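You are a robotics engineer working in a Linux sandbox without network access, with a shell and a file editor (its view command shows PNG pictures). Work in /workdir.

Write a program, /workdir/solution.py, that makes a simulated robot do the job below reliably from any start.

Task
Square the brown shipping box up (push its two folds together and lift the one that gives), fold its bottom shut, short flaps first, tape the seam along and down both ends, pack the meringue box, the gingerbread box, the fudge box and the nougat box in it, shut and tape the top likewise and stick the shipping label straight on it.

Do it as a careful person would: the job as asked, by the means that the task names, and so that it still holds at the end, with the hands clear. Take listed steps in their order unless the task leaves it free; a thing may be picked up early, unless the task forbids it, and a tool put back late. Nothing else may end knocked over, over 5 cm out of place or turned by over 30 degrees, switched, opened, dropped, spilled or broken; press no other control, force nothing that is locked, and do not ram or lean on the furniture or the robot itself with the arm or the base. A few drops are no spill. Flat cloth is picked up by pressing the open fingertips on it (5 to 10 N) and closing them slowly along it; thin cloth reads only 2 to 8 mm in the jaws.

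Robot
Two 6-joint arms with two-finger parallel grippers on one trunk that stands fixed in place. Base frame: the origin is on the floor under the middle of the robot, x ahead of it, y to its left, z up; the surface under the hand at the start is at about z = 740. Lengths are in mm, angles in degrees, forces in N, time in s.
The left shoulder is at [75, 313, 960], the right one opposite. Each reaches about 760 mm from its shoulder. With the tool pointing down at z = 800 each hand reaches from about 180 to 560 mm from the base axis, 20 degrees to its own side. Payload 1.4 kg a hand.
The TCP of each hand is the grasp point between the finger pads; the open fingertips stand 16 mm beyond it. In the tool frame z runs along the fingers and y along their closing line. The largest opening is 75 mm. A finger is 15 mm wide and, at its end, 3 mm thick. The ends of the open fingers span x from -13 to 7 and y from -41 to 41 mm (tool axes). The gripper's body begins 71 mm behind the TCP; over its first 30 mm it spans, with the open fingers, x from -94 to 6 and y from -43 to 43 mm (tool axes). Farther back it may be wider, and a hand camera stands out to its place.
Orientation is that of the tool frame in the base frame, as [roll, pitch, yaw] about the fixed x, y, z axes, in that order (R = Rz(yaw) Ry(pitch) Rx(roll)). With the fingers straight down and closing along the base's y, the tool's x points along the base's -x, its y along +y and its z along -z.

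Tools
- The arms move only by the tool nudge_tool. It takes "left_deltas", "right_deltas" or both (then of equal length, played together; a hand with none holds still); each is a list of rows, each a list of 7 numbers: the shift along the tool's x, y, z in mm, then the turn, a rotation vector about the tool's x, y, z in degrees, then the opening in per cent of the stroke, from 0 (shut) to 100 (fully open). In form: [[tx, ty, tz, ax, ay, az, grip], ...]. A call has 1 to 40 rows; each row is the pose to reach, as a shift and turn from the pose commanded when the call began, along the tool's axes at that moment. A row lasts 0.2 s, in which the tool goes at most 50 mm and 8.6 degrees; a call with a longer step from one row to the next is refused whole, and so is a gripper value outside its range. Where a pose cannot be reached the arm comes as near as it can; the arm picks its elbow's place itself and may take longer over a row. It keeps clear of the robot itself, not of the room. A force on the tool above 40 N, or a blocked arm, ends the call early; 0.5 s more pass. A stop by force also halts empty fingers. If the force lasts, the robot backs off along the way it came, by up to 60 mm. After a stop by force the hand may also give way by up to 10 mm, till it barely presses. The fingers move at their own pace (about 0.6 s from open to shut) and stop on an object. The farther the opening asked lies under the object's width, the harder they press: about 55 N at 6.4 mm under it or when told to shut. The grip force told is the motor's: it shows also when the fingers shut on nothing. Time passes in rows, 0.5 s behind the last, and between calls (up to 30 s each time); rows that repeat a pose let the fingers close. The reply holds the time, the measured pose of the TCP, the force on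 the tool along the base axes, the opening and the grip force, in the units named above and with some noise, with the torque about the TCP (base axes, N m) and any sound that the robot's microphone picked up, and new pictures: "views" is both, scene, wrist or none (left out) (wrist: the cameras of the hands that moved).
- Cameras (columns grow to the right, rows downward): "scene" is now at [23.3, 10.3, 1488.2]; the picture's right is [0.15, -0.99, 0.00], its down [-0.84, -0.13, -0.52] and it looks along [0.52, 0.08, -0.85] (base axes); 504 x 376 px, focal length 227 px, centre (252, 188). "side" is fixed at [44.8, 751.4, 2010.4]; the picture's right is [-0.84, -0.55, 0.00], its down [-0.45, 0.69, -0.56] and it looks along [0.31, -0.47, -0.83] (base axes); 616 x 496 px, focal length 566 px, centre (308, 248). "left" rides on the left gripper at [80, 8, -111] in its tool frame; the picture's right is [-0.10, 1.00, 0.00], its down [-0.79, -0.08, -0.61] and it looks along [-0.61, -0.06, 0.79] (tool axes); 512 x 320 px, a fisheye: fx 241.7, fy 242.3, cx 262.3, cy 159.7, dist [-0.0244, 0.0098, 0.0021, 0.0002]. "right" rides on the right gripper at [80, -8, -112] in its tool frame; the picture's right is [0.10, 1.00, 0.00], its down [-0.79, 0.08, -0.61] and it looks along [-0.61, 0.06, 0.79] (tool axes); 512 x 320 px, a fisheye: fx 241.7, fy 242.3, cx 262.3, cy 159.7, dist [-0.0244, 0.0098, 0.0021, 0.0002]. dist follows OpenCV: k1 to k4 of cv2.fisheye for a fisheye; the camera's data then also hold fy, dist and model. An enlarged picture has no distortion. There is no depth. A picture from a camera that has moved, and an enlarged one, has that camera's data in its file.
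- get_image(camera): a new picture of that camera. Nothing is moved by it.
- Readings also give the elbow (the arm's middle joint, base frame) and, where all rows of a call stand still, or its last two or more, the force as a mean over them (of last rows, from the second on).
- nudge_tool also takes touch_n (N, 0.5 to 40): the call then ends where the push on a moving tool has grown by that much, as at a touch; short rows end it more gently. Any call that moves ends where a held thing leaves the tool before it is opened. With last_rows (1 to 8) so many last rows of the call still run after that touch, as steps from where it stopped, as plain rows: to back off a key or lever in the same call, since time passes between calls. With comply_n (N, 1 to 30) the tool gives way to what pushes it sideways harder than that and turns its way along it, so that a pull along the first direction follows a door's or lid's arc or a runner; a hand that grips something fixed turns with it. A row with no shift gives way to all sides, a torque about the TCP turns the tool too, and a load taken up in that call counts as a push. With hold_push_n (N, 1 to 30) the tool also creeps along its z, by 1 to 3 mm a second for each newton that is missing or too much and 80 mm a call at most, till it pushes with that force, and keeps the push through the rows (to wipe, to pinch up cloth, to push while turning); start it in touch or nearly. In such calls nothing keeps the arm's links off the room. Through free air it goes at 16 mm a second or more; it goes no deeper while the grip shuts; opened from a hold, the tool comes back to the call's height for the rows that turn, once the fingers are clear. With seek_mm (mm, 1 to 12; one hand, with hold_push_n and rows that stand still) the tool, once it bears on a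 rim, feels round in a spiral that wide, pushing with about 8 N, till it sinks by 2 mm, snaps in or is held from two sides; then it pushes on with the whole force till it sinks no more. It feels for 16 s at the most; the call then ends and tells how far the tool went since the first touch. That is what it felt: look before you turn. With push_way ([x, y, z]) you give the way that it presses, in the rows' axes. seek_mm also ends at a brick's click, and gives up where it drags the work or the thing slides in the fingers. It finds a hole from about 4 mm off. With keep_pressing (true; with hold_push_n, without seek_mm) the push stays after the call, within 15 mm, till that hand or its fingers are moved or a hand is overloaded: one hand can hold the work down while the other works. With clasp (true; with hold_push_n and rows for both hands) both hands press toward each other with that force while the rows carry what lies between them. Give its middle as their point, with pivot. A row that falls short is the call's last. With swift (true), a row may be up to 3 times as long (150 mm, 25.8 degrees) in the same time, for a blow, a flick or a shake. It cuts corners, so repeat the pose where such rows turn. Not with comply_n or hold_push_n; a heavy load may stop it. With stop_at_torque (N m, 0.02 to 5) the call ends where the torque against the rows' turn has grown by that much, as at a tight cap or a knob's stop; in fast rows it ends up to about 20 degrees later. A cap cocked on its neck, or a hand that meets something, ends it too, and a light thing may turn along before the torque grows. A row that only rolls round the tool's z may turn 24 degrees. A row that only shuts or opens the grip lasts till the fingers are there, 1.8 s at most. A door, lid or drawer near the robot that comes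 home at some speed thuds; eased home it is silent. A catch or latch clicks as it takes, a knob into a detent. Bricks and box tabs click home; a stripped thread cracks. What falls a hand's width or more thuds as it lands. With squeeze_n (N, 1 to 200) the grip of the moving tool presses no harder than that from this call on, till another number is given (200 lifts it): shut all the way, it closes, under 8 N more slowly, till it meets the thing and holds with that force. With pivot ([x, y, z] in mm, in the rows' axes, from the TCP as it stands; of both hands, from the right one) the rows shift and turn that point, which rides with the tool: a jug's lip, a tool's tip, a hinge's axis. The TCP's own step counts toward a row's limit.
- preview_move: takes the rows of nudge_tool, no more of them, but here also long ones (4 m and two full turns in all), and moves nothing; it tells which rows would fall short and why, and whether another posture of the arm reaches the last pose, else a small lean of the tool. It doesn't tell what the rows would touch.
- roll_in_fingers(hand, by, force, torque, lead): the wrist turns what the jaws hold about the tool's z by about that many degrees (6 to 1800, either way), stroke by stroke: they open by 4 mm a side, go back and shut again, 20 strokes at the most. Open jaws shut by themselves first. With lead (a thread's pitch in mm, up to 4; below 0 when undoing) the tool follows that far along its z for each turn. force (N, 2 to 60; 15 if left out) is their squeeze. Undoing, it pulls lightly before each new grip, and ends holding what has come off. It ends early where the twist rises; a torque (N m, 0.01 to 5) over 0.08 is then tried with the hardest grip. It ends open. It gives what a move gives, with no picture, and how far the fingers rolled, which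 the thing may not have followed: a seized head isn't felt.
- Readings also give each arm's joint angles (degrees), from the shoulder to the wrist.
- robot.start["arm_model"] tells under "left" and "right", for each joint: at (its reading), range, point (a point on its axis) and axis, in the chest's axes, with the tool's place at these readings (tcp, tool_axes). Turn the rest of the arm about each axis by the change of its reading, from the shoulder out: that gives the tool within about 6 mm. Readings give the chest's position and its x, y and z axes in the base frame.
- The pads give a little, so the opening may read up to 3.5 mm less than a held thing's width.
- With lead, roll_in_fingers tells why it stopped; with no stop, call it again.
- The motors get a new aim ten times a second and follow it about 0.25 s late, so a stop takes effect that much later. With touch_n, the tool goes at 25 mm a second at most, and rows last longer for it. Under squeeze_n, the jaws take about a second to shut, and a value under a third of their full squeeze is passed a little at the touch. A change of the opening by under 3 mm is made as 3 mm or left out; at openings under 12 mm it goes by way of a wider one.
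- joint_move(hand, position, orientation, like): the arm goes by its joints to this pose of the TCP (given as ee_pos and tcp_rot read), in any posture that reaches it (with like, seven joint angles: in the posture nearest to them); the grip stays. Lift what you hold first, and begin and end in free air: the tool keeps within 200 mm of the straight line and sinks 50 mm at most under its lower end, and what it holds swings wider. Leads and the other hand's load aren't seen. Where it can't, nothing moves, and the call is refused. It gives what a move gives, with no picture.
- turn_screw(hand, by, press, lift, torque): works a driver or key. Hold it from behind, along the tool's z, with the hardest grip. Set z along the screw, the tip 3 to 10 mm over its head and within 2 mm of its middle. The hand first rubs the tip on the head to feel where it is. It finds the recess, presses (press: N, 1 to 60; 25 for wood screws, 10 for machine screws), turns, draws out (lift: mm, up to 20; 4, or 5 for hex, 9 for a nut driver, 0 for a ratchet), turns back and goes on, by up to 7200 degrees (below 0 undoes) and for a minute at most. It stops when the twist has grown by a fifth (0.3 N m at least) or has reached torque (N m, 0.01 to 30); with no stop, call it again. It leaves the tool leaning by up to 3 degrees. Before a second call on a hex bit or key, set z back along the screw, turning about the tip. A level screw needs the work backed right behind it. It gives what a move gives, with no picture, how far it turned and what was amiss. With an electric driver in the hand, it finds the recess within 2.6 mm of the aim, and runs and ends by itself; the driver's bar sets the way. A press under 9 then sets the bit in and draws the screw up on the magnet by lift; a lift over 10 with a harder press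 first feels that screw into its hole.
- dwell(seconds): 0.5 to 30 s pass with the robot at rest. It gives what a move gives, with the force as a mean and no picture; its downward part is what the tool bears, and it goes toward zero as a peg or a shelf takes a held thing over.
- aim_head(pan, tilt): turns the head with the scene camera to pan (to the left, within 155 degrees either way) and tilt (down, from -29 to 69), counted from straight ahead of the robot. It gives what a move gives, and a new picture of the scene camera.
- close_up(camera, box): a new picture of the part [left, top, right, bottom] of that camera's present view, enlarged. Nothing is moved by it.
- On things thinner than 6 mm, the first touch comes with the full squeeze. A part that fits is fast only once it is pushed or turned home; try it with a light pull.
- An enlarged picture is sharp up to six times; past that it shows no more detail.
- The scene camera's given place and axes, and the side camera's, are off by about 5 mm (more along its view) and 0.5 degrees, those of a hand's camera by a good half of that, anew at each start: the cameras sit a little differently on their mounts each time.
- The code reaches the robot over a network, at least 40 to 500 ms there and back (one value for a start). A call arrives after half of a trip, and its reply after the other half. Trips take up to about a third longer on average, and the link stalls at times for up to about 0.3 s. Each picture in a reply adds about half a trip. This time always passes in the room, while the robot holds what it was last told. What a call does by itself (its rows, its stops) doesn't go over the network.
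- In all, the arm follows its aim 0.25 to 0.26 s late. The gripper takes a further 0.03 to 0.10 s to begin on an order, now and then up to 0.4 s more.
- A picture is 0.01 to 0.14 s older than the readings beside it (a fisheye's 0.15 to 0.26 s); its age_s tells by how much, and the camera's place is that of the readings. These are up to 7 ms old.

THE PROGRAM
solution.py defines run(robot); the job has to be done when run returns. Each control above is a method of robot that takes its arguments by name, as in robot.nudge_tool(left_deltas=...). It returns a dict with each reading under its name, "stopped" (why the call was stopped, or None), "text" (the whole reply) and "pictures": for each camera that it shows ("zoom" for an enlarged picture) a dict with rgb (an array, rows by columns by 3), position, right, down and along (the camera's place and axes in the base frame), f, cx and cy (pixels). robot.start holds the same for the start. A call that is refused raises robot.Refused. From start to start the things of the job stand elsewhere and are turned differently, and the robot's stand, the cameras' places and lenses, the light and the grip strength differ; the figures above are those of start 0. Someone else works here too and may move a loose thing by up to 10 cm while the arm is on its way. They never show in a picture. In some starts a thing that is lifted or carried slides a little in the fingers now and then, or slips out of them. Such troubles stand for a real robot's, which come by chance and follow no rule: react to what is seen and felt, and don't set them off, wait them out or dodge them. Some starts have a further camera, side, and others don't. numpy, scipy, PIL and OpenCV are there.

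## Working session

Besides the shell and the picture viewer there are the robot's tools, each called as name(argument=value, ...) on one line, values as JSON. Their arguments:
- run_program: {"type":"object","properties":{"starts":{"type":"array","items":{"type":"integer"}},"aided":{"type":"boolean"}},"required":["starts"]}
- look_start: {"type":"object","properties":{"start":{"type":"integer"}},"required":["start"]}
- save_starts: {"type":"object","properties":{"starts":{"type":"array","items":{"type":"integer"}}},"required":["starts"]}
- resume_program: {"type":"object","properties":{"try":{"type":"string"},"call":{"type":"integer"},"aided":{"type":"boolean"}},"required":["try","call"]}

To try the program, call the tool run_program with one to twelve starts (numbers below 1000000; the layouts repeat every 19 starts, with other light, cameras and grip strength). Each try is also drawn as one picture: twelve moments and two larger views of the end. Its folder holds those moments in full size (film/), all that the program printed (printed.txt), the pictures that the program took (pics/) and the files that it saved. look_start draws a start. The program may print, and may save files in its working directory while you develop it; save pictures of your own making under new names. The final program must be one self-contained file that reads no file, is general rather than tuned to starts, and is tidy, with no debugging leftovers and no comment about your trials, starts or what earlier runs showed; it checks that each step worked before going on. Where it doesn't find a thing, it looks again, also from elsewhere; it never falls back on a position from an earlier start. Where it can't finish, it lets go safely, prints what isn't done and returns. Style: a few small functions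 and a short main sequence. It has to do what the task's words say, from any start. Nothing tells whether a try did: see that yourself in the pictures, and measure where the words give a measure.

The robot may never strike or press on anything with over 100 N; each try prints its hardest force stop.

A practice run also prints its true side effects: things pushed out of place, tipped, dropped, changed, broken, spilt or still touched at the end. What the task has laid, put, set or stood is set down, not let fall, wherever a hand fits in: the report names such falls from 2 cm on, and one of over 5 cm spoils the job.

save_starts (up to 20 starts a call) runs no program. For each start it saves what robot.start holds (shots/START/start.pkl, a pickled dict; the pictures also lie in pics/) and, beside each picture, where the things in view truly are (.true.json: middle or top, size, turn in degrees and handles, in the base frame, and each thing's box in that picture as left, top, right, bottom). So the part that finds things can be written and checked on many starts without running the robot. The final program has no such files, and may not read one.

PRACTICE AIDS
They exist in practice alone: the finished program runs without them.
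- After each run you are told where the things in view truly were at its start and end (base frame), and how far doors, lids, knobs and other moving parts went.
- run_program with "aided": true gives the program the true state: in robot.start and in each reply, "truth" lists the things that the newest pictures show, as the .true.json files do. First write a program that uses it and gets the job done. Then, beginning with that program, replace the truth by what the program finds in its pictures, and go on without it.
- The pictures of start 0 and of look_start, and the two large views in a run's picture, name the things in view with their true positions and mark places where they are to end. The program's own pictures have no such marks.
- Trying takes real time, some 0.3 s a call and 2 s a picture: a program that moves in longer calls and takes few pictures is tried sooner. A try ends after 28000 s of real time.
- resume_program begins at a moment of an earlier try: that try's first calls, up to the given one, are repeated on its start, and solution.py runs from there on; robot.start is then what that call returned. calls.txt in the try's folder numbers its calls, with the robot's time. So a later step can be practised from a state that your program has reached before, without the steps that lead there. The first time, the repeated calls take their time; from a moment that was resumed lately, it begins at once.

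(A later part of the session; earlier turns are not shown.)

```bash
cd /workdir && cat src/d_a_things.py src/d_b_box.py src/j_pack.py src/h_gun.py
```

```text
# ---------------------------------------------------------------- finding things

# A shape has edges, blocks that fill it, patches of colour, and the height of its frame when it lies about.
Shape = namedtuple("Shape", "lines solids patches level")
# Tints as they differ from the table's.
RED, GREEN, YELLOW, BLUE = (0.55, 0.05, -0.55), (-0.26, -0.1, -0.6), (0.17, -0.42, -0.35), (-0.26, 0.32, -0.55)
WHITE, DARK = (-0.13, 0.18, 0.35), (-0.14, 0.19, -0.95)

GRID = np.stack(np.meshgrid(np.arange(130, 850, 2.0), np.arange(-800, 800, 2.0), TABLE), -1)[:, :, 0]

BOX, GUN, LABEL = "shipping box", "tape gun", "shipping label"
SWEETS = {"meringue box": ((100, 50, 42), RED), "gingerbread box": ((105, 48, 34), GREEN),
          "fudge box": ((75, 45, 30), YELLOW), "nougat box": ((80, 40, 28), BLUE)}
# The gun's frame lies in the middle of its handle: x toward the roller, z up as it lies on the table.
ROLL, ROLLER = np.array([121.0, 24, 0]), np.array([229.0, -34, 0])


def oblong(x, y, z=0):
    return outline(np.array([(x, y, z), (-x, y, z), (-x, -y, z), (x, -y, z)], float))


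def ring(middle, radius, count=24):
    return outline(np.array([middle + radius * level(360 * i / count) for i in range(count)]))


def sweet_shape(size, colour):
    """A coloured box with a white label; its frame lies under its middle."""
    x, y, z = np.multiply(size, (0.5, 0.5, 1))
    solid = [block(np.eye(4), (-x, -y, 0), (x, y, z))]
    return Shape(block_edges(solid), solid, [(colour, oblong(x - 2, y - 2, z)), (WHITE, oblong(x - 12, y - 11, z))], 0)


def gun_shape():
    handle = [block(np.eye(4), (-64, -11, -16), (64, 11, 16))]
    drums = [block(frame(middle) @ turn(Z, angle), (-0.9 * radius, -0.37 * radius, -24), (0.9 * radius, 0.37 * radius, 24))
             for middle, radius in ((ROLL, 54), (ROLLER, 12)) for angle in (0, 45, 90, 135)]
    plate, top = [block(np.eye(4), (150, -36, -29), (225, 0, 20))], ROLL + 24 * Z
    lines = block_edges(handle) + ring(top, 54) + ring(top, 38) + ring(ROLL - 24 * Z, 54) + ring(ROLLER + 25 * Z, 12, 8)
    patches = [(RED, oblong(55, 4, 16)), (RED, ring(top, 28)), (YELLOW, ring(top, 46))]
    return Shape(lines, handle + drums + plate, patches, 29)


def label_shape():
    """The label on its feeder; its frame has x toward its top, away from the end that overhangs."""
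    rim = [(np.array([-20, y, 0]), np.array([70, y, 0])) for y in (-48, 48)] + [(np.array([66, -40, 0]), np.array([66, 40, 0]))]
    return Shape(oblong(57, 38), [block(np.eye(4), (-34, -59, -75), (86, 59, -0.5))],
                 [(WHITE, oblong(51, 33)), (DARK, rim)], 75)


SHAPES = {LABEL: label_shape(), GUN: gun_shape(), **{name: sweet_shape(*sweet) for name, sweet in SWEETS.items()}}


def table_tint(picture):
    return np.nanmedian(tints(picture, GRID[100:-100:5, 60:260:5]), (0, 1))


def spot(picture, shape):
    """The three level poses at which a shape's patches best match a picture's colours, with how well (0 to 1)."""
    usual, layers = table_tint(picture), []
    for colour, lines in shape.patches:
        points = dotted(lines, 4)[0]
        off = (tints(picture, GRID + (shape.level + points[0, 2]) * Z) - usual - colour) / (0.15, 0.15, 0.45)
        layers.append((np.pad(np.nan_to_num(np.exp(-(off ** 2).sum(2) / 2)), 110).astype(np.float32), points))
    rows, columns = GRID.shape[:2]
    scores = np.ones((48, rows, columns), np.float32)
    for i, score in enumerate(scores):
        for likeness, points in layers:
            cells = np.rint(at(turn(Z, 7.5 * i), points[::2]) / 2).astype(int) + 110
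            score *= sum(likeness[v:v + rows, u:u + columns] for u, v, _ in cells) / len(cells)
    found = []
    for _ in range(3):
        i, v, u = np.unravel_index(scores.argmax(), scores.shape)
        found.append((frame(GRID[v, u] + shape.level * Z) @ turn(Z, 7.5 * i), scores[i, v, u] ** (1 / len(layers))))
        scores[:, max(v - 20, 0):v + 20, max(u - 20, 0):u + 20] = 0
    return found


def middle(T, shape):
    """The middle of a shape and a radius that takes it in."""
    ends = at(T, np.reshape(shape.lines, (-1, 3)))
    low, high = ends.min(0), ends.max(0)
    return (low + high) / 2, np.linalg.norm(high - low) / 2


def find(rig, name):
    """Look for a thing round its last place, then all over the table, then from the parked hands."""
    shape = SHAPES[name]
    views = [((450, y, TABLE), 290, side) for y, side in ((380, None), (-400, None), (0, None), (440, "left"), (-440, "right"))]
    if name in rig.places:
        point, radius = middle(rig.places[name], shape)
        views.insert(0, (point, radius + 90, None))
    for point, radius, side in views:
        picture = rig.look(point, radius, side)
        edges, others = Edges(picture), rig.around(name) + ([] if side else rig.blocks())
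        for guess, match in spot(picture, shape):
            T, fit = locate(edges, shape.lines, guess, (8, 8, 0, 0, 0, 8), shape.solids, others)
            if fit > 0.6 and match * fit > 0.27:
                log("found", name, T[:3, 3], round(heading(T[:3, 0]), 1), round(match, 2), round(fit, 2))
                return rig.remember(name, T, shape)
    raise Miss(f"the {name} is nowhere to be seen")


def confirm(rig, name, side=None):
    """With the hands on their way, check from the head or from a hand that a thing is still where it was."""
    place, shape = rig.places[name], rig.shapes[name]
    point, radius = middle(place, shape)
    rig.rest()
    edges, others = Edges(rig.look(point, radius + 30, side)), [] if side else rig.blocks()
    (N, near), (T, far) = (locate(edges, shape.lines, place, (mm, mm, 0, 0, 0, mm / 2), shape.solids, others) for mm in (5, 40))
    log("confirm", name, (inv(place) @ N)[:2, 3], round(near, 2), (inv(place) @ T)[:2, 3], round(far, 2))
    check(near > max(0.22 if name == BOX else 0.42, 0.8 * far), f"the {name} isn't where it was")

# ---------------------------------------------------------------- the box

# The box's frame: x along the seam, y across it, z out of the end that is worked on.
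LONG, SHORT, DEEP, FLAP, CARD = 110.0, 80.0, 50.5, 80.5, 4.0
LID = DEEP + CARD / 2                                 # how far a shut end lies from the middle


def walls(skew=90):
    """The frames of front, right, back and left wall (y inward), with their half widths."""
    lean = SHORT * np.array([cos(skew), sin(skew), 0])
    return [(frame(-lean), LONG), (shift(LONG) @ turn(Z, skew), SHORT),
            (frame(lean) @ turn(Z, 180), LONG), (shift(-LONG) @ turn(Z, 180 + skew), SHORT)]


def flap_frame(wall, fold, end=1, skew=90):
    """The frame at a flap's crease: z toward its free edge, y out of its inner face."""
    W, _ = walls(skew)[wall]
    return W @ turn(Y, 90 - 90 * end) @ shift(0, -CARD / 2, DEEP - CARD * (wall % 2)) @ turn(X, -fold)


def flap_block(wall, fold, end=1, skew=90):
    half = walls()[wall][1] - CARD
    return block(flap_frame(wall, fold, end, skew), (-half, -CARD / 2, 0), (half, CARD / 2, FLAP))


def box_blocks(near=(0,) * 4, far=(0,) * 4, skew=90):
    """The box's panels, with the flaps of its two ends folded by these angles."""
    panels = [block(W, (-half, -CARD, -DEEP + CARD * (i % 2)), (half, 0, DEEP - CARD * (i % 2)))
              for i, (W, half) in enumerate(walls(skew))]
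    return panels + [flap_block(i, folds[i], end, skew) for end, folds in ((1, near), (-1, far)) for i in range(4)]


# A bench frame lies on the table under the lying box: x away from the robot, y toward the left fold.
# A seat is a level frame at the standing box's middle: y along the seam, x away from the robot.
FOLD, SLOT, BRIM = LONG + SHORT, LONG - SHORT, DEEP + FLAP
STANDING, FOLDING, TAPING = aim((0, 0, 0), Z, -Y), (405, 15), (442, 67)
# How the four flaps of an end may stand.
OPEN, TUCKED, HALF, CREASED, SHUT = (0,) * 4, (0, 81, 0, 81), (0, 86, 48, 86), (44, 88, 52, 88), (90,) * 4


def box_shape(T, level, upper=OPEN, lower=OPEN, skew=90):
    solids = placed(T, box_blocks(upper, lower, skew))
    return Shape(block_edges(solids), solids, None, level)


def lying(skew):
    return box_shape(aim((0, SHORT * (1 - cos(skew)), CARD + SHORT * sin(skew)), -X, -Y), 0, skew=skew)


def standing(upper, lower, skew=90):
    return box_shape(STANDING, LID if lower == SHUT else BRIM, upper, lower, skew)


def silhouette(picture, blocks):
    """Where blocks show in a picture, at a quarter of its size."""
    mask = np.zeros(np.array(picture["rgb"].shape[:2]) // 4, np.float32)
    for T, half in blocks:
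        corners = np.clip(project(picture, at(T, CORNERS * half)), -5000, 5000) - 1.5
        cv2.fillConvexPoly(mask, cv2.convexHull(corners.astype(np.int32)), 1, shift=2)
    return mask


def card_map(rig, picture):
    """At a quarter of a picture's size: 1 where it shows card, -1 where it doesn't, 0 where that can't be told."""
    seen = 1 - silhouette(picture, rig.blocks())
    light = np.log(cv2.resize(picture["rgb"], seen.shape[::-1], interpolation=cv2.INTER_AREA) + np.float32(1))
    table = table_tint(rig.camera)
    warmth, shade = light[..., 0] - light[..., 2] - table[0] + table[1], np.maximum(table[2] - light.mean(2) - 0.35, 0)
    return np.float32(np.clip((warmth + 0.22 * shade - 0.08) / 0.025, -1, 1) * (warmth < 0.3) * seen)


def cover_card(picture, card, shape, T):
    """Slide a shape over the table to where it covers most card and least else; returns that amount and its pose."""
    for reach in (45, 10):
        mask, middle = silhouette(picture, placed(T, shape.solids)), T[:3, 3]
        _, cover, _, step = cv2.minMaxLoc(cv2.matchTemplate(np.pad(card, reach), mask, cv2.TM_CCORR))
        pixels = (project(picture, middle + np.array([X, Y])) - project(picture, middle)).T
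        T = shift(*np.linalg.solve(pixels, 4 * (np.array(step) - reach))) @ T
    return cover, T


def search(rig, shapes):
    """Look for the box near its last place, then all over the table.

    Returns the key of the shape that it has, its pose and the edges of the picture that shows it.
    """
    place = rig.places.get(BOX, shift(400, 0, TABLE))
    for radius, turns in ((215, 2), (420, 6), (215, 1)):
        picture = rig.look((*place[:2, 3], TABLE + 70), radius)
        edges, card, found = Edges(picture), card_map(rig, picture), []
        for key, shape in shapes.items():
            guesses = (shift(z=TABLE + shape.level - place[2, 3]) @ place @ turn(Z, 8 * i) for i in range(-turns, turns + 1))
            T = max((cover_card(picture, card, shape, T) for T in guesses), key=lambda cover: cover[0])[1]
            T, fit = locate(edges, shape.lines, T, (12, 12, 0, 0, 0, 10), shape.solids, rig.blocks())
            covered = card * silhouette(picture, placed(T, shape.solids))
            found.append((covered.sum(), covered.sum() / (np.abs(covered).sum() + 1), fit, key, T))
        most = max(1, *(cover for cover, *_ in found))
        _, pure, fit, key, T = max(found, key=lambda f: f[0] / most + f[2])
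        log("search", key, T[:3, 3], round(heading(T[:3, 0]), 1), round(fit, 2), round(pure, 2), " ".join("%s:%.2f" % (f[3], f[0] / most + f[2]) for f in sorted(found, key=lambda f: -f[0] / most - f[2])[:3]))
        if radius < 300 and fit > 0.28 and pure > 0.6 and np.linalg.norm((T - place)[:2, 3]) < 70:
            return key, T, edges
        place = T
    raise Miss("the box can't be made out")


def find_lying(rig, skews):
    """The bench frame of the lying box, and which of these angles its walls make."""
    skew, bench, _ = search(rig, {skew: lying(skew) for skew in skews})
    return rig.remember(BOX, bench, lying(skew)), skew


def flap_angle(rig, edges, seat, wall, upper, lower):
    """How far one of the upper flaps is folded."""
    def seen(angle):
        solids = placed(seat @ STANDING, box_blocks(upper[:wall] + (angle,) + upper[wall + 1:], lower))
        lines, blocks = block_edges(solids[4 + wall:5 + wall]), solids + rig.blocks()
        return shown(edges, lines[4:], blocks) * (0.3 + shown(edges, lines[0:3:2], blocks))

    return max(range(-12, 94, 3), key=seen)


def find_box(rig, lower, *uppers):
    """The seat of the standing box whose upper flaps stand about as in one of these ways, and their true angles."""
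    upper, guess, edges = search(rig, {upper: standing(upper, lower) for upper in uppers})
    loose = {OPEN: range(4), TUCKED: range(4), HALF: (0, 2), CREASED: (0, 2)}.get(upper, ())
    upper = tuple(flap_angle(rig, edges, guess, wall, upper, lower) if wall in loose else upper[wall] for wall in range(4))
    shapes = [standing(upper, lower, skew) for skew in (90, 86, 94, 98)]
    seat, fit, shape = max(((*locate(edges, shape.lines, guess, (6, 6, 0, 0, 0, 5), shape.solids, rig.blocks()), shape)
                            for shape in shapes), key=lambda found: found[1])
    log("flaps", upper, seat[:3, 3], round(heading(seat[:3, 0]), 1), round(fit, 2))
    return rig.remember(BOX, seat, shape, [box_room(upper)]), upper


def box_room(upper=OPEN):
    top = DEEP + CARD + FLAP * cos(min(upper))
    return block(np.eye(4), (-SHORT - CARD, -LONG - CARD, -BRIM), (SHORT + CARD, LONG + CARD, top))


def station(rig, x, yaw, height):
    """The seat at this distance, turn and height that leaves the box room to turn among the other things."""
    def crowded(y):
        return max(25 - clearance(np.array([(422, y, TABLE + 20, 150)]), rig.around(BOX)), 0)

    return shift(x, easiest((-5, 5, -15, 15, -25, 25, -35, 35, -45), crowded), TABLE + height) @ turn(Z, yaw)

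# ---------------------------------------------------------------- packing

# Each hand packs two things side by side in the half of the box that is farther from it.
BERTHS = (("left", 29), ("left", -29), ("right", 29), ("right", -29))
FLOOR = 2 * CARD - LID                                # the height of the box's floor in its seat


def take_sweet(rig, name, side):
    """Pick a sweet box up by its long sides, with the hand slanting along it."""
    (length, width, height), _ = SWEETS[name]

    def grasp(pitch):
        return hand((length / 2 - 34, 0, max(height - 19, 12)), 0, pitch)

    ways = [(rig.places[name] @ turn(Z, way), pitch) for pitch in (57, 63, 51, 70, 45, 78, 39) for way in (0, 180)]
    place, pitch = easiest(ways, lambda way: rig.trouble(
        side, [shift(z=z) @ way[0] @ grasp(way[1]) for z in (0, 90)], rig.around(name), width + 24))
    T = place @ grasp(pitch)
    rig.grip({side: width + 24})
    rig.travel({side: shift(z=90) @ T})
    confirm(rig, name, side)
    rig.move({side: shift(z=32) @ T})
    rig.settle(side)
    rig.move({side: T}, 50)
    rig.settle(side)
    rig.grip({side: 0}, squeeze=22)
    rig.rest()
    dev(rig, "grip %.1f" % rig.opening(side))
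    check(abs(rig.opening(side) - width) < 6, f"the fingers missed the {name}")
    rig.arms[side].hold(name, grasp(pitch), [(x, 0, height / 2, 30) for x in (-28, 0, 28)])
    del rig.rooms[name]
    rig.move({side: shift(z=90) @ T}, 100)


def stow(rig, name, seat, side, row):
    """Set a held sweet box down in its berth; the slanting hand only just fits in."""
    (length, width, _), _ = SWEETS[name]
    base, arm = seat @ turn(Z, -90 * WAYS[side]), rig.arms[side]
    pitch = np.clip(-np.degrees(np.arcsin(arm.grasp[2, 2])), 53, 63)
    ends = at(hand((0, 0, 0), 0, pitch) @ inv(arm.grasp), [(-length / 2, 0, 0), (length / 2, 0, 0)])

    def pose(height, back=0, slant=0):
        T = base @ hand((68 - 1.1 * (pitch - 57) - back, row, height - ends[:, 2].min()), 0, pitch)
        return turn(np.cross(T[:3, 3] - arm.pivots[0], Z) * (1, 1, 0) / 450, slant, T[:3, 3]) @ T

    slant = easiest((0, 5, 10, 15, 20), lambda slant: arm.strain(pose(BRIM + 20, 20, slant)))
    way = [pose(BRIM + 20, 20, slant), pose(BRIM - 45, 4, slant / 3), pose(BRIM - 110), pose(FLOOR + 12)]
    rig.travel({side: way[0]})
    confirm(rig, BOX)
    for T in way:
        rig.move({side: T}, 60)
        rig.settle(side)
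        dev(rig, "in")
    rig.move({side: pose(FLOOR - 2)}, 25)
    rig.rest()
    high = rig.pose(side)[2, 3] - pose(FLOOR)[2, 3]
    dev(rig, "down! %.1f" % high)
    check(abs(rig.opening(side) - width) < 6 and high < 15, f"the {name} didn't get down to the box's floor")
    rig.grip({side: width + 9})
    arm.hold()
    rig.move({side: way[2::-1]}, 80)


def pack(rig, name):
    seat, _ = bring_box(rig, FOLDING, SHUT, OPEN)
    side = next((side for side in HANDS if rig.arms[side].thing == name), None)
    if not side:
        y = find(rig, name)[1, 3]
        side = max(rig.berths, key=lambda berth: WAYS[berth[0]] * y)[0]
        take_sweet(rig, name, side)
    berth = next(berth for berth in rig.berths if berth[0] == side)
    stow(rig, name, seat, *berth)
    rig.berths.remove(berth)
    rig.park()

# ---------------------------------------------------------------- the tape gun

GUN_BALLS = [(-48, 0, 0, 22), (-10, 0, 0, 22), (30, 0, 0, 22), (*ROLL, 60), (185, -10, 0, 36), (*ROLLER, 28)]
WIELD = hand((45, 0, -10), 0, 88, 180)                # the right hand's grasp for taping
VISE = turn(X, 180) @ hand((0, 0, -10), 0, 90, 180)   # the left hand's, from the other side
SWAP = aim((330, 0, 1130), -Y, X)                     # where the grasp is changed


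def carrying(rig):
    """The right hand's grasp in which it reaches the gun's place on the table."""
    return easiest([hand((38, 0, -10), 0, pitch) for pitch in (72, 80, 62, 54)], lambda grasp: rig.trouble(
        "right", [shift(z=z) @ rig.places[GUN] @ grasp for z in (0, 110)], rig.around(GUN), 46))


def bear_gun(rig, side, grasp):
    check(17 < rig.opening(side) < 26, "the gun isn't in the fingers")
    rig.arms[side].hold(GUN, grasp, GUN_BALLS, ((100, 8, 0), 5.3), ROLLER)


def see_gun(rig, side):
    """Look how far the gun has slipped along the pads, between which it also rocks; returns its pose."""
    arm, shape = rig.arms[side], SHAPES[GUN]
    rig.rest()
    guess = rig.pose(side) @ inv(arm.grasp)
    gun, fit = locate(Edges(rig.look(*middle(guess, shape))), shape.lines, guess, (12, 3, 10, 0, 12, 2), shape.solids,
                      rig.blocks())
    log("see gun", side, (inv(guess) @ gun)[:3, 3], rotvec(inv(guess) @ gun), round(fit, 2))
    check(fit > 0.3, "the gun can't be made out in the hand")
    slip = inv(guess) @ gun
    bear_gun(rig, side, inv(frame(slip[:3, 3] * (1, 0, 1)) @ turn(Y, rotvec(slip)[1])) @ arm.grasp)
    return gun


def hand_over(rig, giver, grasp):
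    """Let the other hand take the gun in the air."""
    taker = OTHER[giver]
    rig.travel({giver: SWAP @ rig.arms[giver].grasp})
    rig.settle(giver)
    T = see_gun(rig, giver) @ grasp
    rig.grip({taker: 52})
    rig.travel({taker: T @ shift(z=-65)})
    rig.settle(taker)
    rig.move({taker: T}, 50)
    rig.settle(taker)
    rig.grip({taker: 0})
    bear_gun(rig, taker, grasp)
    rig.arms[giver].hold()
    rig.ease({side: rig.goal(side) for side in HANDS})
    rig.grip({giver: 52})
    rig.move({giver: rig.goal(giver) @ shift(z=-65)}, 80)


def lift_gun(rig):
    gun = find(rig, GUN)
    grasp = carrying(rig)
    T = gun @ grasp
    rig.grip({"right": 46})
    rig.travel({"right": shift(z=110) @ T})
    confirm(rig, GUN, "right")
    rig.move({"right": shift(z=45) @ T})
    rig.settle("right")
    rig.move({"right": T}, 50)
    rig.settle("right")
    rig.grip({"right": 0})
    bear_gun(rig, "right", grasp)
    rig.ease({"right": [shift(z=20) @ T, shift(-15, 0, 120) @ T]})


def hold_gun(rig, grasp):
    """Get the gun into the right hand in this grasp, with the left hand for a vise."""
    left, right = (rig.arms[side] for side in HANDS)
    if GUN not in (left.thing, right.thing):
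        lift_gun(rig)
    for _ in range(3):
        if right.thing == GUN:
            rig.travel({"right": SWAP @ right.grasp})
            see_gun(rig, "right")
            far, angle = apart(right.grasp, grasp)
            if far < 14 and angle < 9:
                return rig.park("left")
            hand_over(rig, "right", VISE)
        hand_over(rig, "left", grasp)
    raise Miss("the gun doesn't sit right in the hand")


def put_gun(rig):
    """Lay the gun back in its place."""
    home, arm = rig.places[GUN], rig.arms["right"]
    hold_gun(rig, carrying(rig))
    T = home @ arm.grasp
    rig.travel({"right": shift(z=110) @ T})
    rig.move({"right": shift(z=22) @ T}, 100)
    rig.settle("right")
    rig.move({"right": T}, 25)
    arm.hold()
    rig.ease({"right": T})
    rig.rest()
    rig.grip({"right": 46})
    rig.move({"right": shift(z=90) @ T}, 100)
    rig.park()
    far, angle = apart(find(rig, GUN), home)
    rig.remember(GUN, home, SHAPES[GUN])
    check(far < 25 and angle < 15, "the gun doesn't lie in its place")
```

```bash
cd /workdir && cat src/a_geom.py src/b_vision.py src/m_main.py; cat exp/dev.py mk.sh l.sh
```

```text
"""Square up, tape, pack, close and label a shipping box with two soft arms."""
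from collections import namedtuple

import cv2
import numpy as np
from scipy.optimize import least_squares
from scipy.spatial.transform import Rotation

TABLE = 740.0
HANDS = ("left", "right")
X, Y, Z = np.eye(3)
CORNERS = np.array([(x, y, z) for x in (-1, 1) for y in (-1, 1) for z in (-1, 1)])


# ---------------------------------------------------------------- geometry

def unit(v):
    return np.asarray(v, float) / np.linalg.norm(v, axis=-1, keepdims=True)


def frame(origin=(0, 0, 0), axes=np.eye(3)):
    T = np.eye(4)
    T[:3, :3], T[:3, 3] = axes, origin
    return T


def shift(x=0.0, y=0.0, z=0.0):
    return frame((x, y, z))


def turn(axis, degrees, about=(0, 0, 0)):
    R = cv2.Rodrigues(np.radians(np.asarray(axis, float) * degrees))[0]
    return frame(about - R @ about, R)


def aim(origin, z, x):
    """The frame with this z axis and its x axis as near to x as can be."""
    z = unit(z)
    x = unit(x - z * (z @ x))
    return frame(origin, np.c_[x, np.cross(z, x), z])


def at(T, points):
    return np.asarray(points, float) @ T[:3, :3].T + T[:3, 3]


def inv(T):
    return np.linalg.inv(T)


def rotvec(R):
    return Rotation.from_matrix(R[:3, :3]).as_rotvec(degrees=True)


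def apart(A, B):
    """Distance and angle between two frames."""
    return np.linalg.norm(A[:3, 3] - B[:3, 3]), np.linalg.norm(rotvec(inv(A) @ B))


def between(A, B, t):
    T = A @ turn(rotvec(inv(A) @ B), t)
    T[:3, 3] = A[:3, 3] + (B[:3, 3] - A[:3, 3]) * t
    return T


def heading(v):
    return np.degrees(np.arctan2(v[1], v[0]))


def level(degrees):
    return turn(Z, degrees)[:3, 0]


def wrap(degrees, period=360):
    return (degrees + period / 2) % period - period / 2


def sin(degrees):
    return np.sin(np.radians(degrees))


def cos(degrees):
    return np.cos(np.radians(degrees))


def block(T, low, high):
    """A cuboid as (frame at its middle, half sizes), from its corners in the frame T."""
    low, high = np.array(low, float), np.array(high, float)
    return T @ frame((low + high) / 2), np.abs(high - low) / 2


def placed(T, blocks):
    return [(T @ B, half) for B, half in blocks]


# ---------------------------------------------------------------- pictures

def project(picture, points):
    d = (points - picture["position"]) @ np.array([picture[k] for k in ("right", "down", "along")]).T
    return picture["f"] * d[..., :2] / d[..., 2:] + (picture["cx"], picture["cy"])


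def moved(T, picture):
    """The picture with its camera's place and axes carried along by T."""
    axes = {k: T[:3, :3] @ picture[k] for k in ("right", "down", "along")}
    return {**picture, **axes, "position": at(T, picture["position"])}


def tints(picture, grid):
    """The logarithms of red/green, blue/green and brightness at a grid of points; NaN outside the picture."""
    light = np.log(picture["rgb"] + np.float32(8))
    tint = np.dstack([light[..., 0] - light[..., 1], light[..., 2] - light[..., 1], light.mean(2)])
    return cv2.remap(tint, project(picture, grid).astype(np.float32), None, cv2.INTER_LINEAR, borderValue=[np.nan] * 3)


def scale(picture, point):
    """Pixels to the millimetre at a point."""
    return picture["f"] / ((point - picture["position"]) @ picture["along"])


def hidden(picture, points, blocks):
    """Which points lie behind one of the blocks."""
    covered = np.zeros(len(points), bool)
    for T, half in blocks:
        start = at(inv(T), points)
        way = unit(at(inv(T), picture["position"]) - start) + 1e-9
        ends = np.array([(-half - start) / way, (half - start) / way])
        covered |= ends.max(0).min(1) > np.maximum(ends.min(0).max(1), 0) + 0.3
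    return covered


def block_edges(blocks, shortest=10):
    lines = []
    for T, half in blocks:
        for i in np.flatnonzero(2 * half > shortest):
            for signs in ((1, 1), (1, -1), (-1, 1), (-1, -1)):
                lines.append(at(T, [np.insert(signs, i, end) * half for end in (-1, 1)]))
    return lines


def outline(corners):
    return list(zip(corners, np.roll(corners, 1, 0)))


def dotted(lines, spacing=9):
    """Points along lines, and the lines' directions there."""
    points, ways = [], []
    for a, b in lines:
        n = max(1, int(np.linalg.norm(b - a) / spacing))
        points += [a + (b - a) * (i + 0.5) / n for i in range(n)]
        ways += [unit(b - a)] * n
    return np.array(points), np.array(ways)


class Edges:
    """How strongly a picture shows an edge, for each pixel and each of 12 directions."""

    def __init__(self, picture):
        self.picture, self.widened = picture, {}
        light = np.log(cv2.GaussianBlur(picture["rgb"].astype(np.float32), (0, 0), 0.8) + 12)
        warmth = 2.5 * cv2.GaussianBlur(light[..., 0] - light[..., 2], (0, 0), 0.8)
        down, right = np.gradient(np.dstack([light.mean(2), warmth]), axis=(0, 1))
        self.maps = []
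        for angle in np.arange(12) * 15:
            across, along = down * cos(angle) - right * sin(angle), down * sin(angle) + right * cos(angle)
            step = np.maximum(np.abs(across) - np.abs(along), 0).max(2) ** 2
            self.maps.append((step / (step + 0.04 ** 2)).astype(np.float32))

    def read(self, points, ways, slack):
        """Edge strength at points with these directions, if each may be off by slack pixels."""
        if slack not in self.widened:
            square = np.ones((2 * slack + 1,) * 2)
            self.widened[slack] = np.pad([cv2.GaussianBlur(cv2.dilate(m, square), (0, 0), 0.5 + slack / 2)
                                          for m in self.maps], ((0, 0), (1, 1), (1, 1)))
        maps, pixels = self.widened[slack], project(self.picture, points)
        d = project(self.picture, points + ways) - pixels
        direction = np.rint(np.arctan2(d[..., 1], d[..., 0]) * 12 / np.pi).astype(int) % 12
        u, v = (np.clip(pixels[..., i] + 1.5, 0, maps.shape[2 - i] - 1).astype(int) for i in (0, 1))
        return maps[direction, v, u]


def shown(edges, lines, blocks, slack=2):
    """How well these lines show (0 to 1), as far as the blocks don't hide them."""
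    points, ways = dotted(lines, 4)
    seen = ~hidden(edges.picture, points, blocks)
    return edges.read(points, ways, int(slack * scale(edges.picture, points[0])))[seen].sum() / (seen.sum() + 5)


def locate(edges, lines, guess, spread, blocks=(), others=()):
    """The pose near guess at which a model's lines lie best on a picture's edges, and how well (0 to 1).

    spread bounds the shifts along and turns about the model's axes; blocks are the model's own solids
    and others those of the room that may hide it.
    """
    points, ways = dotted(lines)
    seen = ~hidden(edges.picture, at(guess, points), placed(guess, blocks) + list(others))
    if seen.sum() < 10:
        return guess, 0.0
    points, ways = points[seen], ways[seen]
    lever = np.r_[1, 1, 1, np.full(3, np.radians(np.linalg.norm(points, axis=1).mean()))]
    random, best, reach = np.random.default_rng(0), np.zeros((1, 6)), np.array(spread, float)
    first = int(np.clip(8 * np.prod(1 + reach * lever / 5), 1500, 16000))
    for step, count in ((5, first), (3, min(first, 3000)), (1.5, 1500), (0.7, 800), (0.3, 600)):
        tries = best[random.integers(len(best), size=count)] + random.uniform(-1, 1, (count, 6)) * reach
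        R = guess[:3, :3] @ Rotation.from_rotvec(tries[:, 3:], degrees=True).as_matrix()
        some = slice(None, None, 1 + len(points) * count // 2000000)
        fit = edges.read(points[some] @ R.transpose(0, 2, 1) + at(guess, tries[:, None, :3]),
                         ways[some] @ R.transpose(0, 2, 1), int(step * scale(edges.picture, guess[:3, 3]))).mean(1)
        best, reach = tries[np.argsort(-fit)[:count // 100]], np.minimum(reach, 1.5 * step / lever)
    found = best.mean(0)
    return guess @ frame(found[:3]) @ turn(found[3:], 1), fit.max()


# ---------------------------------------------------------------- the job

def look_round(rig):
    """Park the arms, learn the head's height over the table from the flat box, and find the things."""
    for side in HANDS:
        rig.anchor(side)
    rig.swing(dict.fromkeys(HANDS, PARKED))
    rig.camera = rig.note(rig.robot.aim_head(pan=0, tilt=55))["pictures"]["scene"]
    bench, _ = find_lying(rig, (3,))
    shape = lying(2)
    seen, _ = locate(Edges(rig.look(bench[:3, 3], 165)), shape.lines, bench, (12, 12, 18, 1, 1, 1), shape.solids, rig.blocks())
    rig.camera_error = shift(z=TABLE - seen[2, 3]) @ rig.camera_error
    log("camera z", TABLE - seen[2, 3])
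    for name in SHAPES:
        find(rig, name)


def closing(end, lower):
    return [(f"fold the {end}'s short flaps", fold_short, lower), (f"fold the {end}'s long flaps", fold_long, lower),
            (f"tape the {end}", tape, lower), ("put the tape gun back", put_gun)]


STEPS = [("find the things", look_round), *((f"calibrate the {side} arm", calibrate, side) for side in HANDS),
         ("square the box up", square_up), ("stand it bottom up", stand_up), *closing("bottom", OPEN),
         ("turn the box over", turn_over), *((f"pack the {name}", pack, name) for name in SWEETS),
         *closing("top", SHUT), ("stick the label on", stick_label)]


TRIES = 4


def attempt(rig, step, *arguments):
    """Try a step up to four times, with the hands drawn back in between; returns what went wrong last, if it failed."""
    trouble = None
    for _ in range(TRIES):
        try:
            if trouble:
                rig.withdraw()
            step(rig, *arguments)
            return None
        except (Miss, rig.robot.Refused) as miss:
            log("MISS", step.__name__, miss)
            trouble = str(miss)
    return trouble


def run(robot):
    rig = Rig(robot)
    for i, (name, step, *arguments) in enumerate(STEPS):
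        trouble = attempt(rig, step, *arguments)
        if trouble:
            attempt(rig, Rig.withdraw)
            if GUN in (arm.thing for arm in rig.arms.values()):
                attempt(rig, put_gun)
            print(f"Stopped, because {trouble}. Not done:", "; ".join(name for name, *_ in STEPS[i:]))
            return

# ---- dev helpers
import pickle,os,time as _time
np.set_printoptions(precision=1,suppress=True,linewidth=200)
LOG=open('log.txt','w');ALL=set();CUR=[''];NOPIC=[False]
def log(*a): print(*a,file=LOG,flush=True)
def things(r): return {t['name'].replace('brown shipping box','').strip():t for t in r.get('truth',[])}
class Counted:
    def __init__(s,robot,n=0): s._r,s.n,s.start,s.Refused=robot,n,robot.start,robot.Refused
    def __getattr__(s,k):
        f=getattr(s._r,k)
        def g(**a):
            s.n+=1;r=f(**a)
            for l in r['text'].splitlines():
                if 'heard' in l and 'rip' not in l: log('  #%d'%s.n,l)
            return r
        return g
def dev(g,tag,P=None,rad=240):
    if NOPIC[0] or not('!' in tag or CUR[0] in ALL): return
    if BOX not in g.places: return
    if P is None: P=g.places[BOX][:3,3]*(1,1,0)+(0,0,850)
    p=g.side or g.camera;P=np.array(P,float);size=np.array(p['rgb'].shape[1::-1])
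    half=np.minimum(size/size[1]*rad*scale(p,P),size/2).astype(int);m=np.clip(project(p,P),half,size-half).astype(int)
    r=g.robot.close_up(camera='side' if g.side else 'scene',box=np.r_[m-half,m+half].tolist())
    os.makedirs('s',exist_ok=True);im=r['pictures']['zoom']['rgb'][:,:,::-1].copy()
    cv2.putText(im,'%d %s'%(g.robot.n,tag),(4,22),0,.7,(0,255,255),2);cv2.imwrite('s/%04d.png'%g.robot.n,im)
    t=things(r)
    if g.arms['right'].thing==GUN:
        log('   gun',(g.pose('right')@inv(g.arms['right'].grasp))[:3,3],at(g.pose('right'),g.arms['right'].point),'box',g.places[BOX][:3,3],[{a:b for a,b in v.items() if a in('centre','top','handles','yaw','tilt')} for k,v in t.items() if 'gun' in k])
    log('#%d'%g.robot.n,tag,'|',' '.join(f"{''.join(w[0] for w in k.split())}={v['now']:.0f}" for k,v in sorted(t.items()) if 'now' in v and abs(v['now'])>1.6),'| in',t.get('inside',{}).get('top'),t.get('inside',{}).get('yaw'),'| tips',g.pose('left')[:3,3],g.pose('right')[:3,3],'| F',np.round(g.last['left_force']).astype(int),np.round(g.last['right_force']).astype(int))
def save(g,name):
    os.makedirs('ck',exist_ok=True)
    pickle.dump(({n:(dict((k,tuple(s)) for k,s in v.items()) if n=='shapes' else v) for n,v in vars(g).items() if n not in('robot','arms')},{h:vars(a) for h,a in g.arms.items()},g.robot.n),open(f'ck/{name}.pkl','wb'))
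def load(robot,path):
    G,A,n=pickle.load(open(path,'rb'))
    g=Rig.__new__(Rig);vars(g).update(G);g.robot=Counted(robot,n);g.arms={};g.shapes={k:Shape(*s) for k,s in g.shapes.items()}
    for h in A: g.arms[h]=Arm.__new__(Arm);vars(g.arms[h]).update(A[h])
    return g
UN=[0]
def unreach(*a):
    UN[0]+=1
    if UN[0]<4 or UN[0]%20==0: log('UNREACH',UN[0],*a)
_attempt,_Rig,_steps=attempt,Rig.__init__,list(STEPS)
def attempt(g,step,*a):
    i=next((i for i,s in enumerate(_steps) if s[1:]==(step,*a) and i>getattr(g,'done',-1)),None);CUR[0]=step.__name__;UN[0]=0
    if i is not None: save(g,'%02d'%i)
    log('==',i,step.__name__,'call',g.robot.n,'t=%.0f'%g.last['time'],_time.strftime('%H:%M'))
    if i is not None and _time.time()>DEADLINE: log('DEADLINE');raise SystemExit
    r=_attempt(g,step,*a)
    if r: log('GAVE UP')
    if i is not None: g.done=i
    if i==len(_steps)-1 and not r: log('ALL DONE t=%.0f'%g.last['time'],_time.strftime('%H:%M'))
    return r
NO=int(os.getcwd().split('start')[-1].split('_')[0]) if 'start' in os.getcwd() else -1
_calibrate=calibrate
def calibrate(g,side):
    f='/workdir/cache/%d_%s.npy'%(NO,side)
    if os.path.exists(f): g.arms[side].error=np.load(f);return
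    _calibrate(g,side);np.save(f,g.arms[side].error)
for _i in (1,2): _steps[_i]=(_steps[_i][0],calibrate,_steps[_i][2])
_withdraw=Rig.withdraw
def withdraw(g): dev(g,'miss!');_withdraw(g)
Rig.withdraw=withdraw
_run=run
def run(robot):
    global STEPS
    if RESUME and robot.start['time']>1:
        R=RESUME[NO] if isinstance(RESUME,dict) else RESUME
        g=load(robot,'/workdir/runs/%s/ck/%02d.pkl'%R);STEPS=_steps[R[1]:LAST+1];Rig.__init__=lambda s,r:vars(s).update(vars(g))
    else:
        STEPS=_steps[:LAST+1];robot=Counted(robot)
        def init(s,r): _Rig(s,r);s.side=r.start['pictures'].get('side')
        Rig.__init__=init
    _run(robot)
RESUME,LAST=None,99
def tries(n):
    global TRIES
    TRIES=n
#!/bin/bash
# [MIN=minutes] mk.sh ['python lines'] : dev build
cd /workdir; cat src/[a-y]_*.py exp/dev.py > solution.py; echo "DEADLINE=$(( $(date +%s) + 60*${MIN:-600} ))" >> solution.py; echo "$1" >> solution.py; python3 -m py_compile solution.py
#!/bin/bash
# l.sh RUN [grep-pattern] : condensed log
cd /workdir; for d in runs/$1*; do echo "### $d"; grep -E "${2:-^==|MISS|STOP|UNREACH|heard|DONE|route}" $d/log.txt | cut -c1-${W:-200}; tail -n 6 $d/printed.txt | cut -c1-200; done
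```

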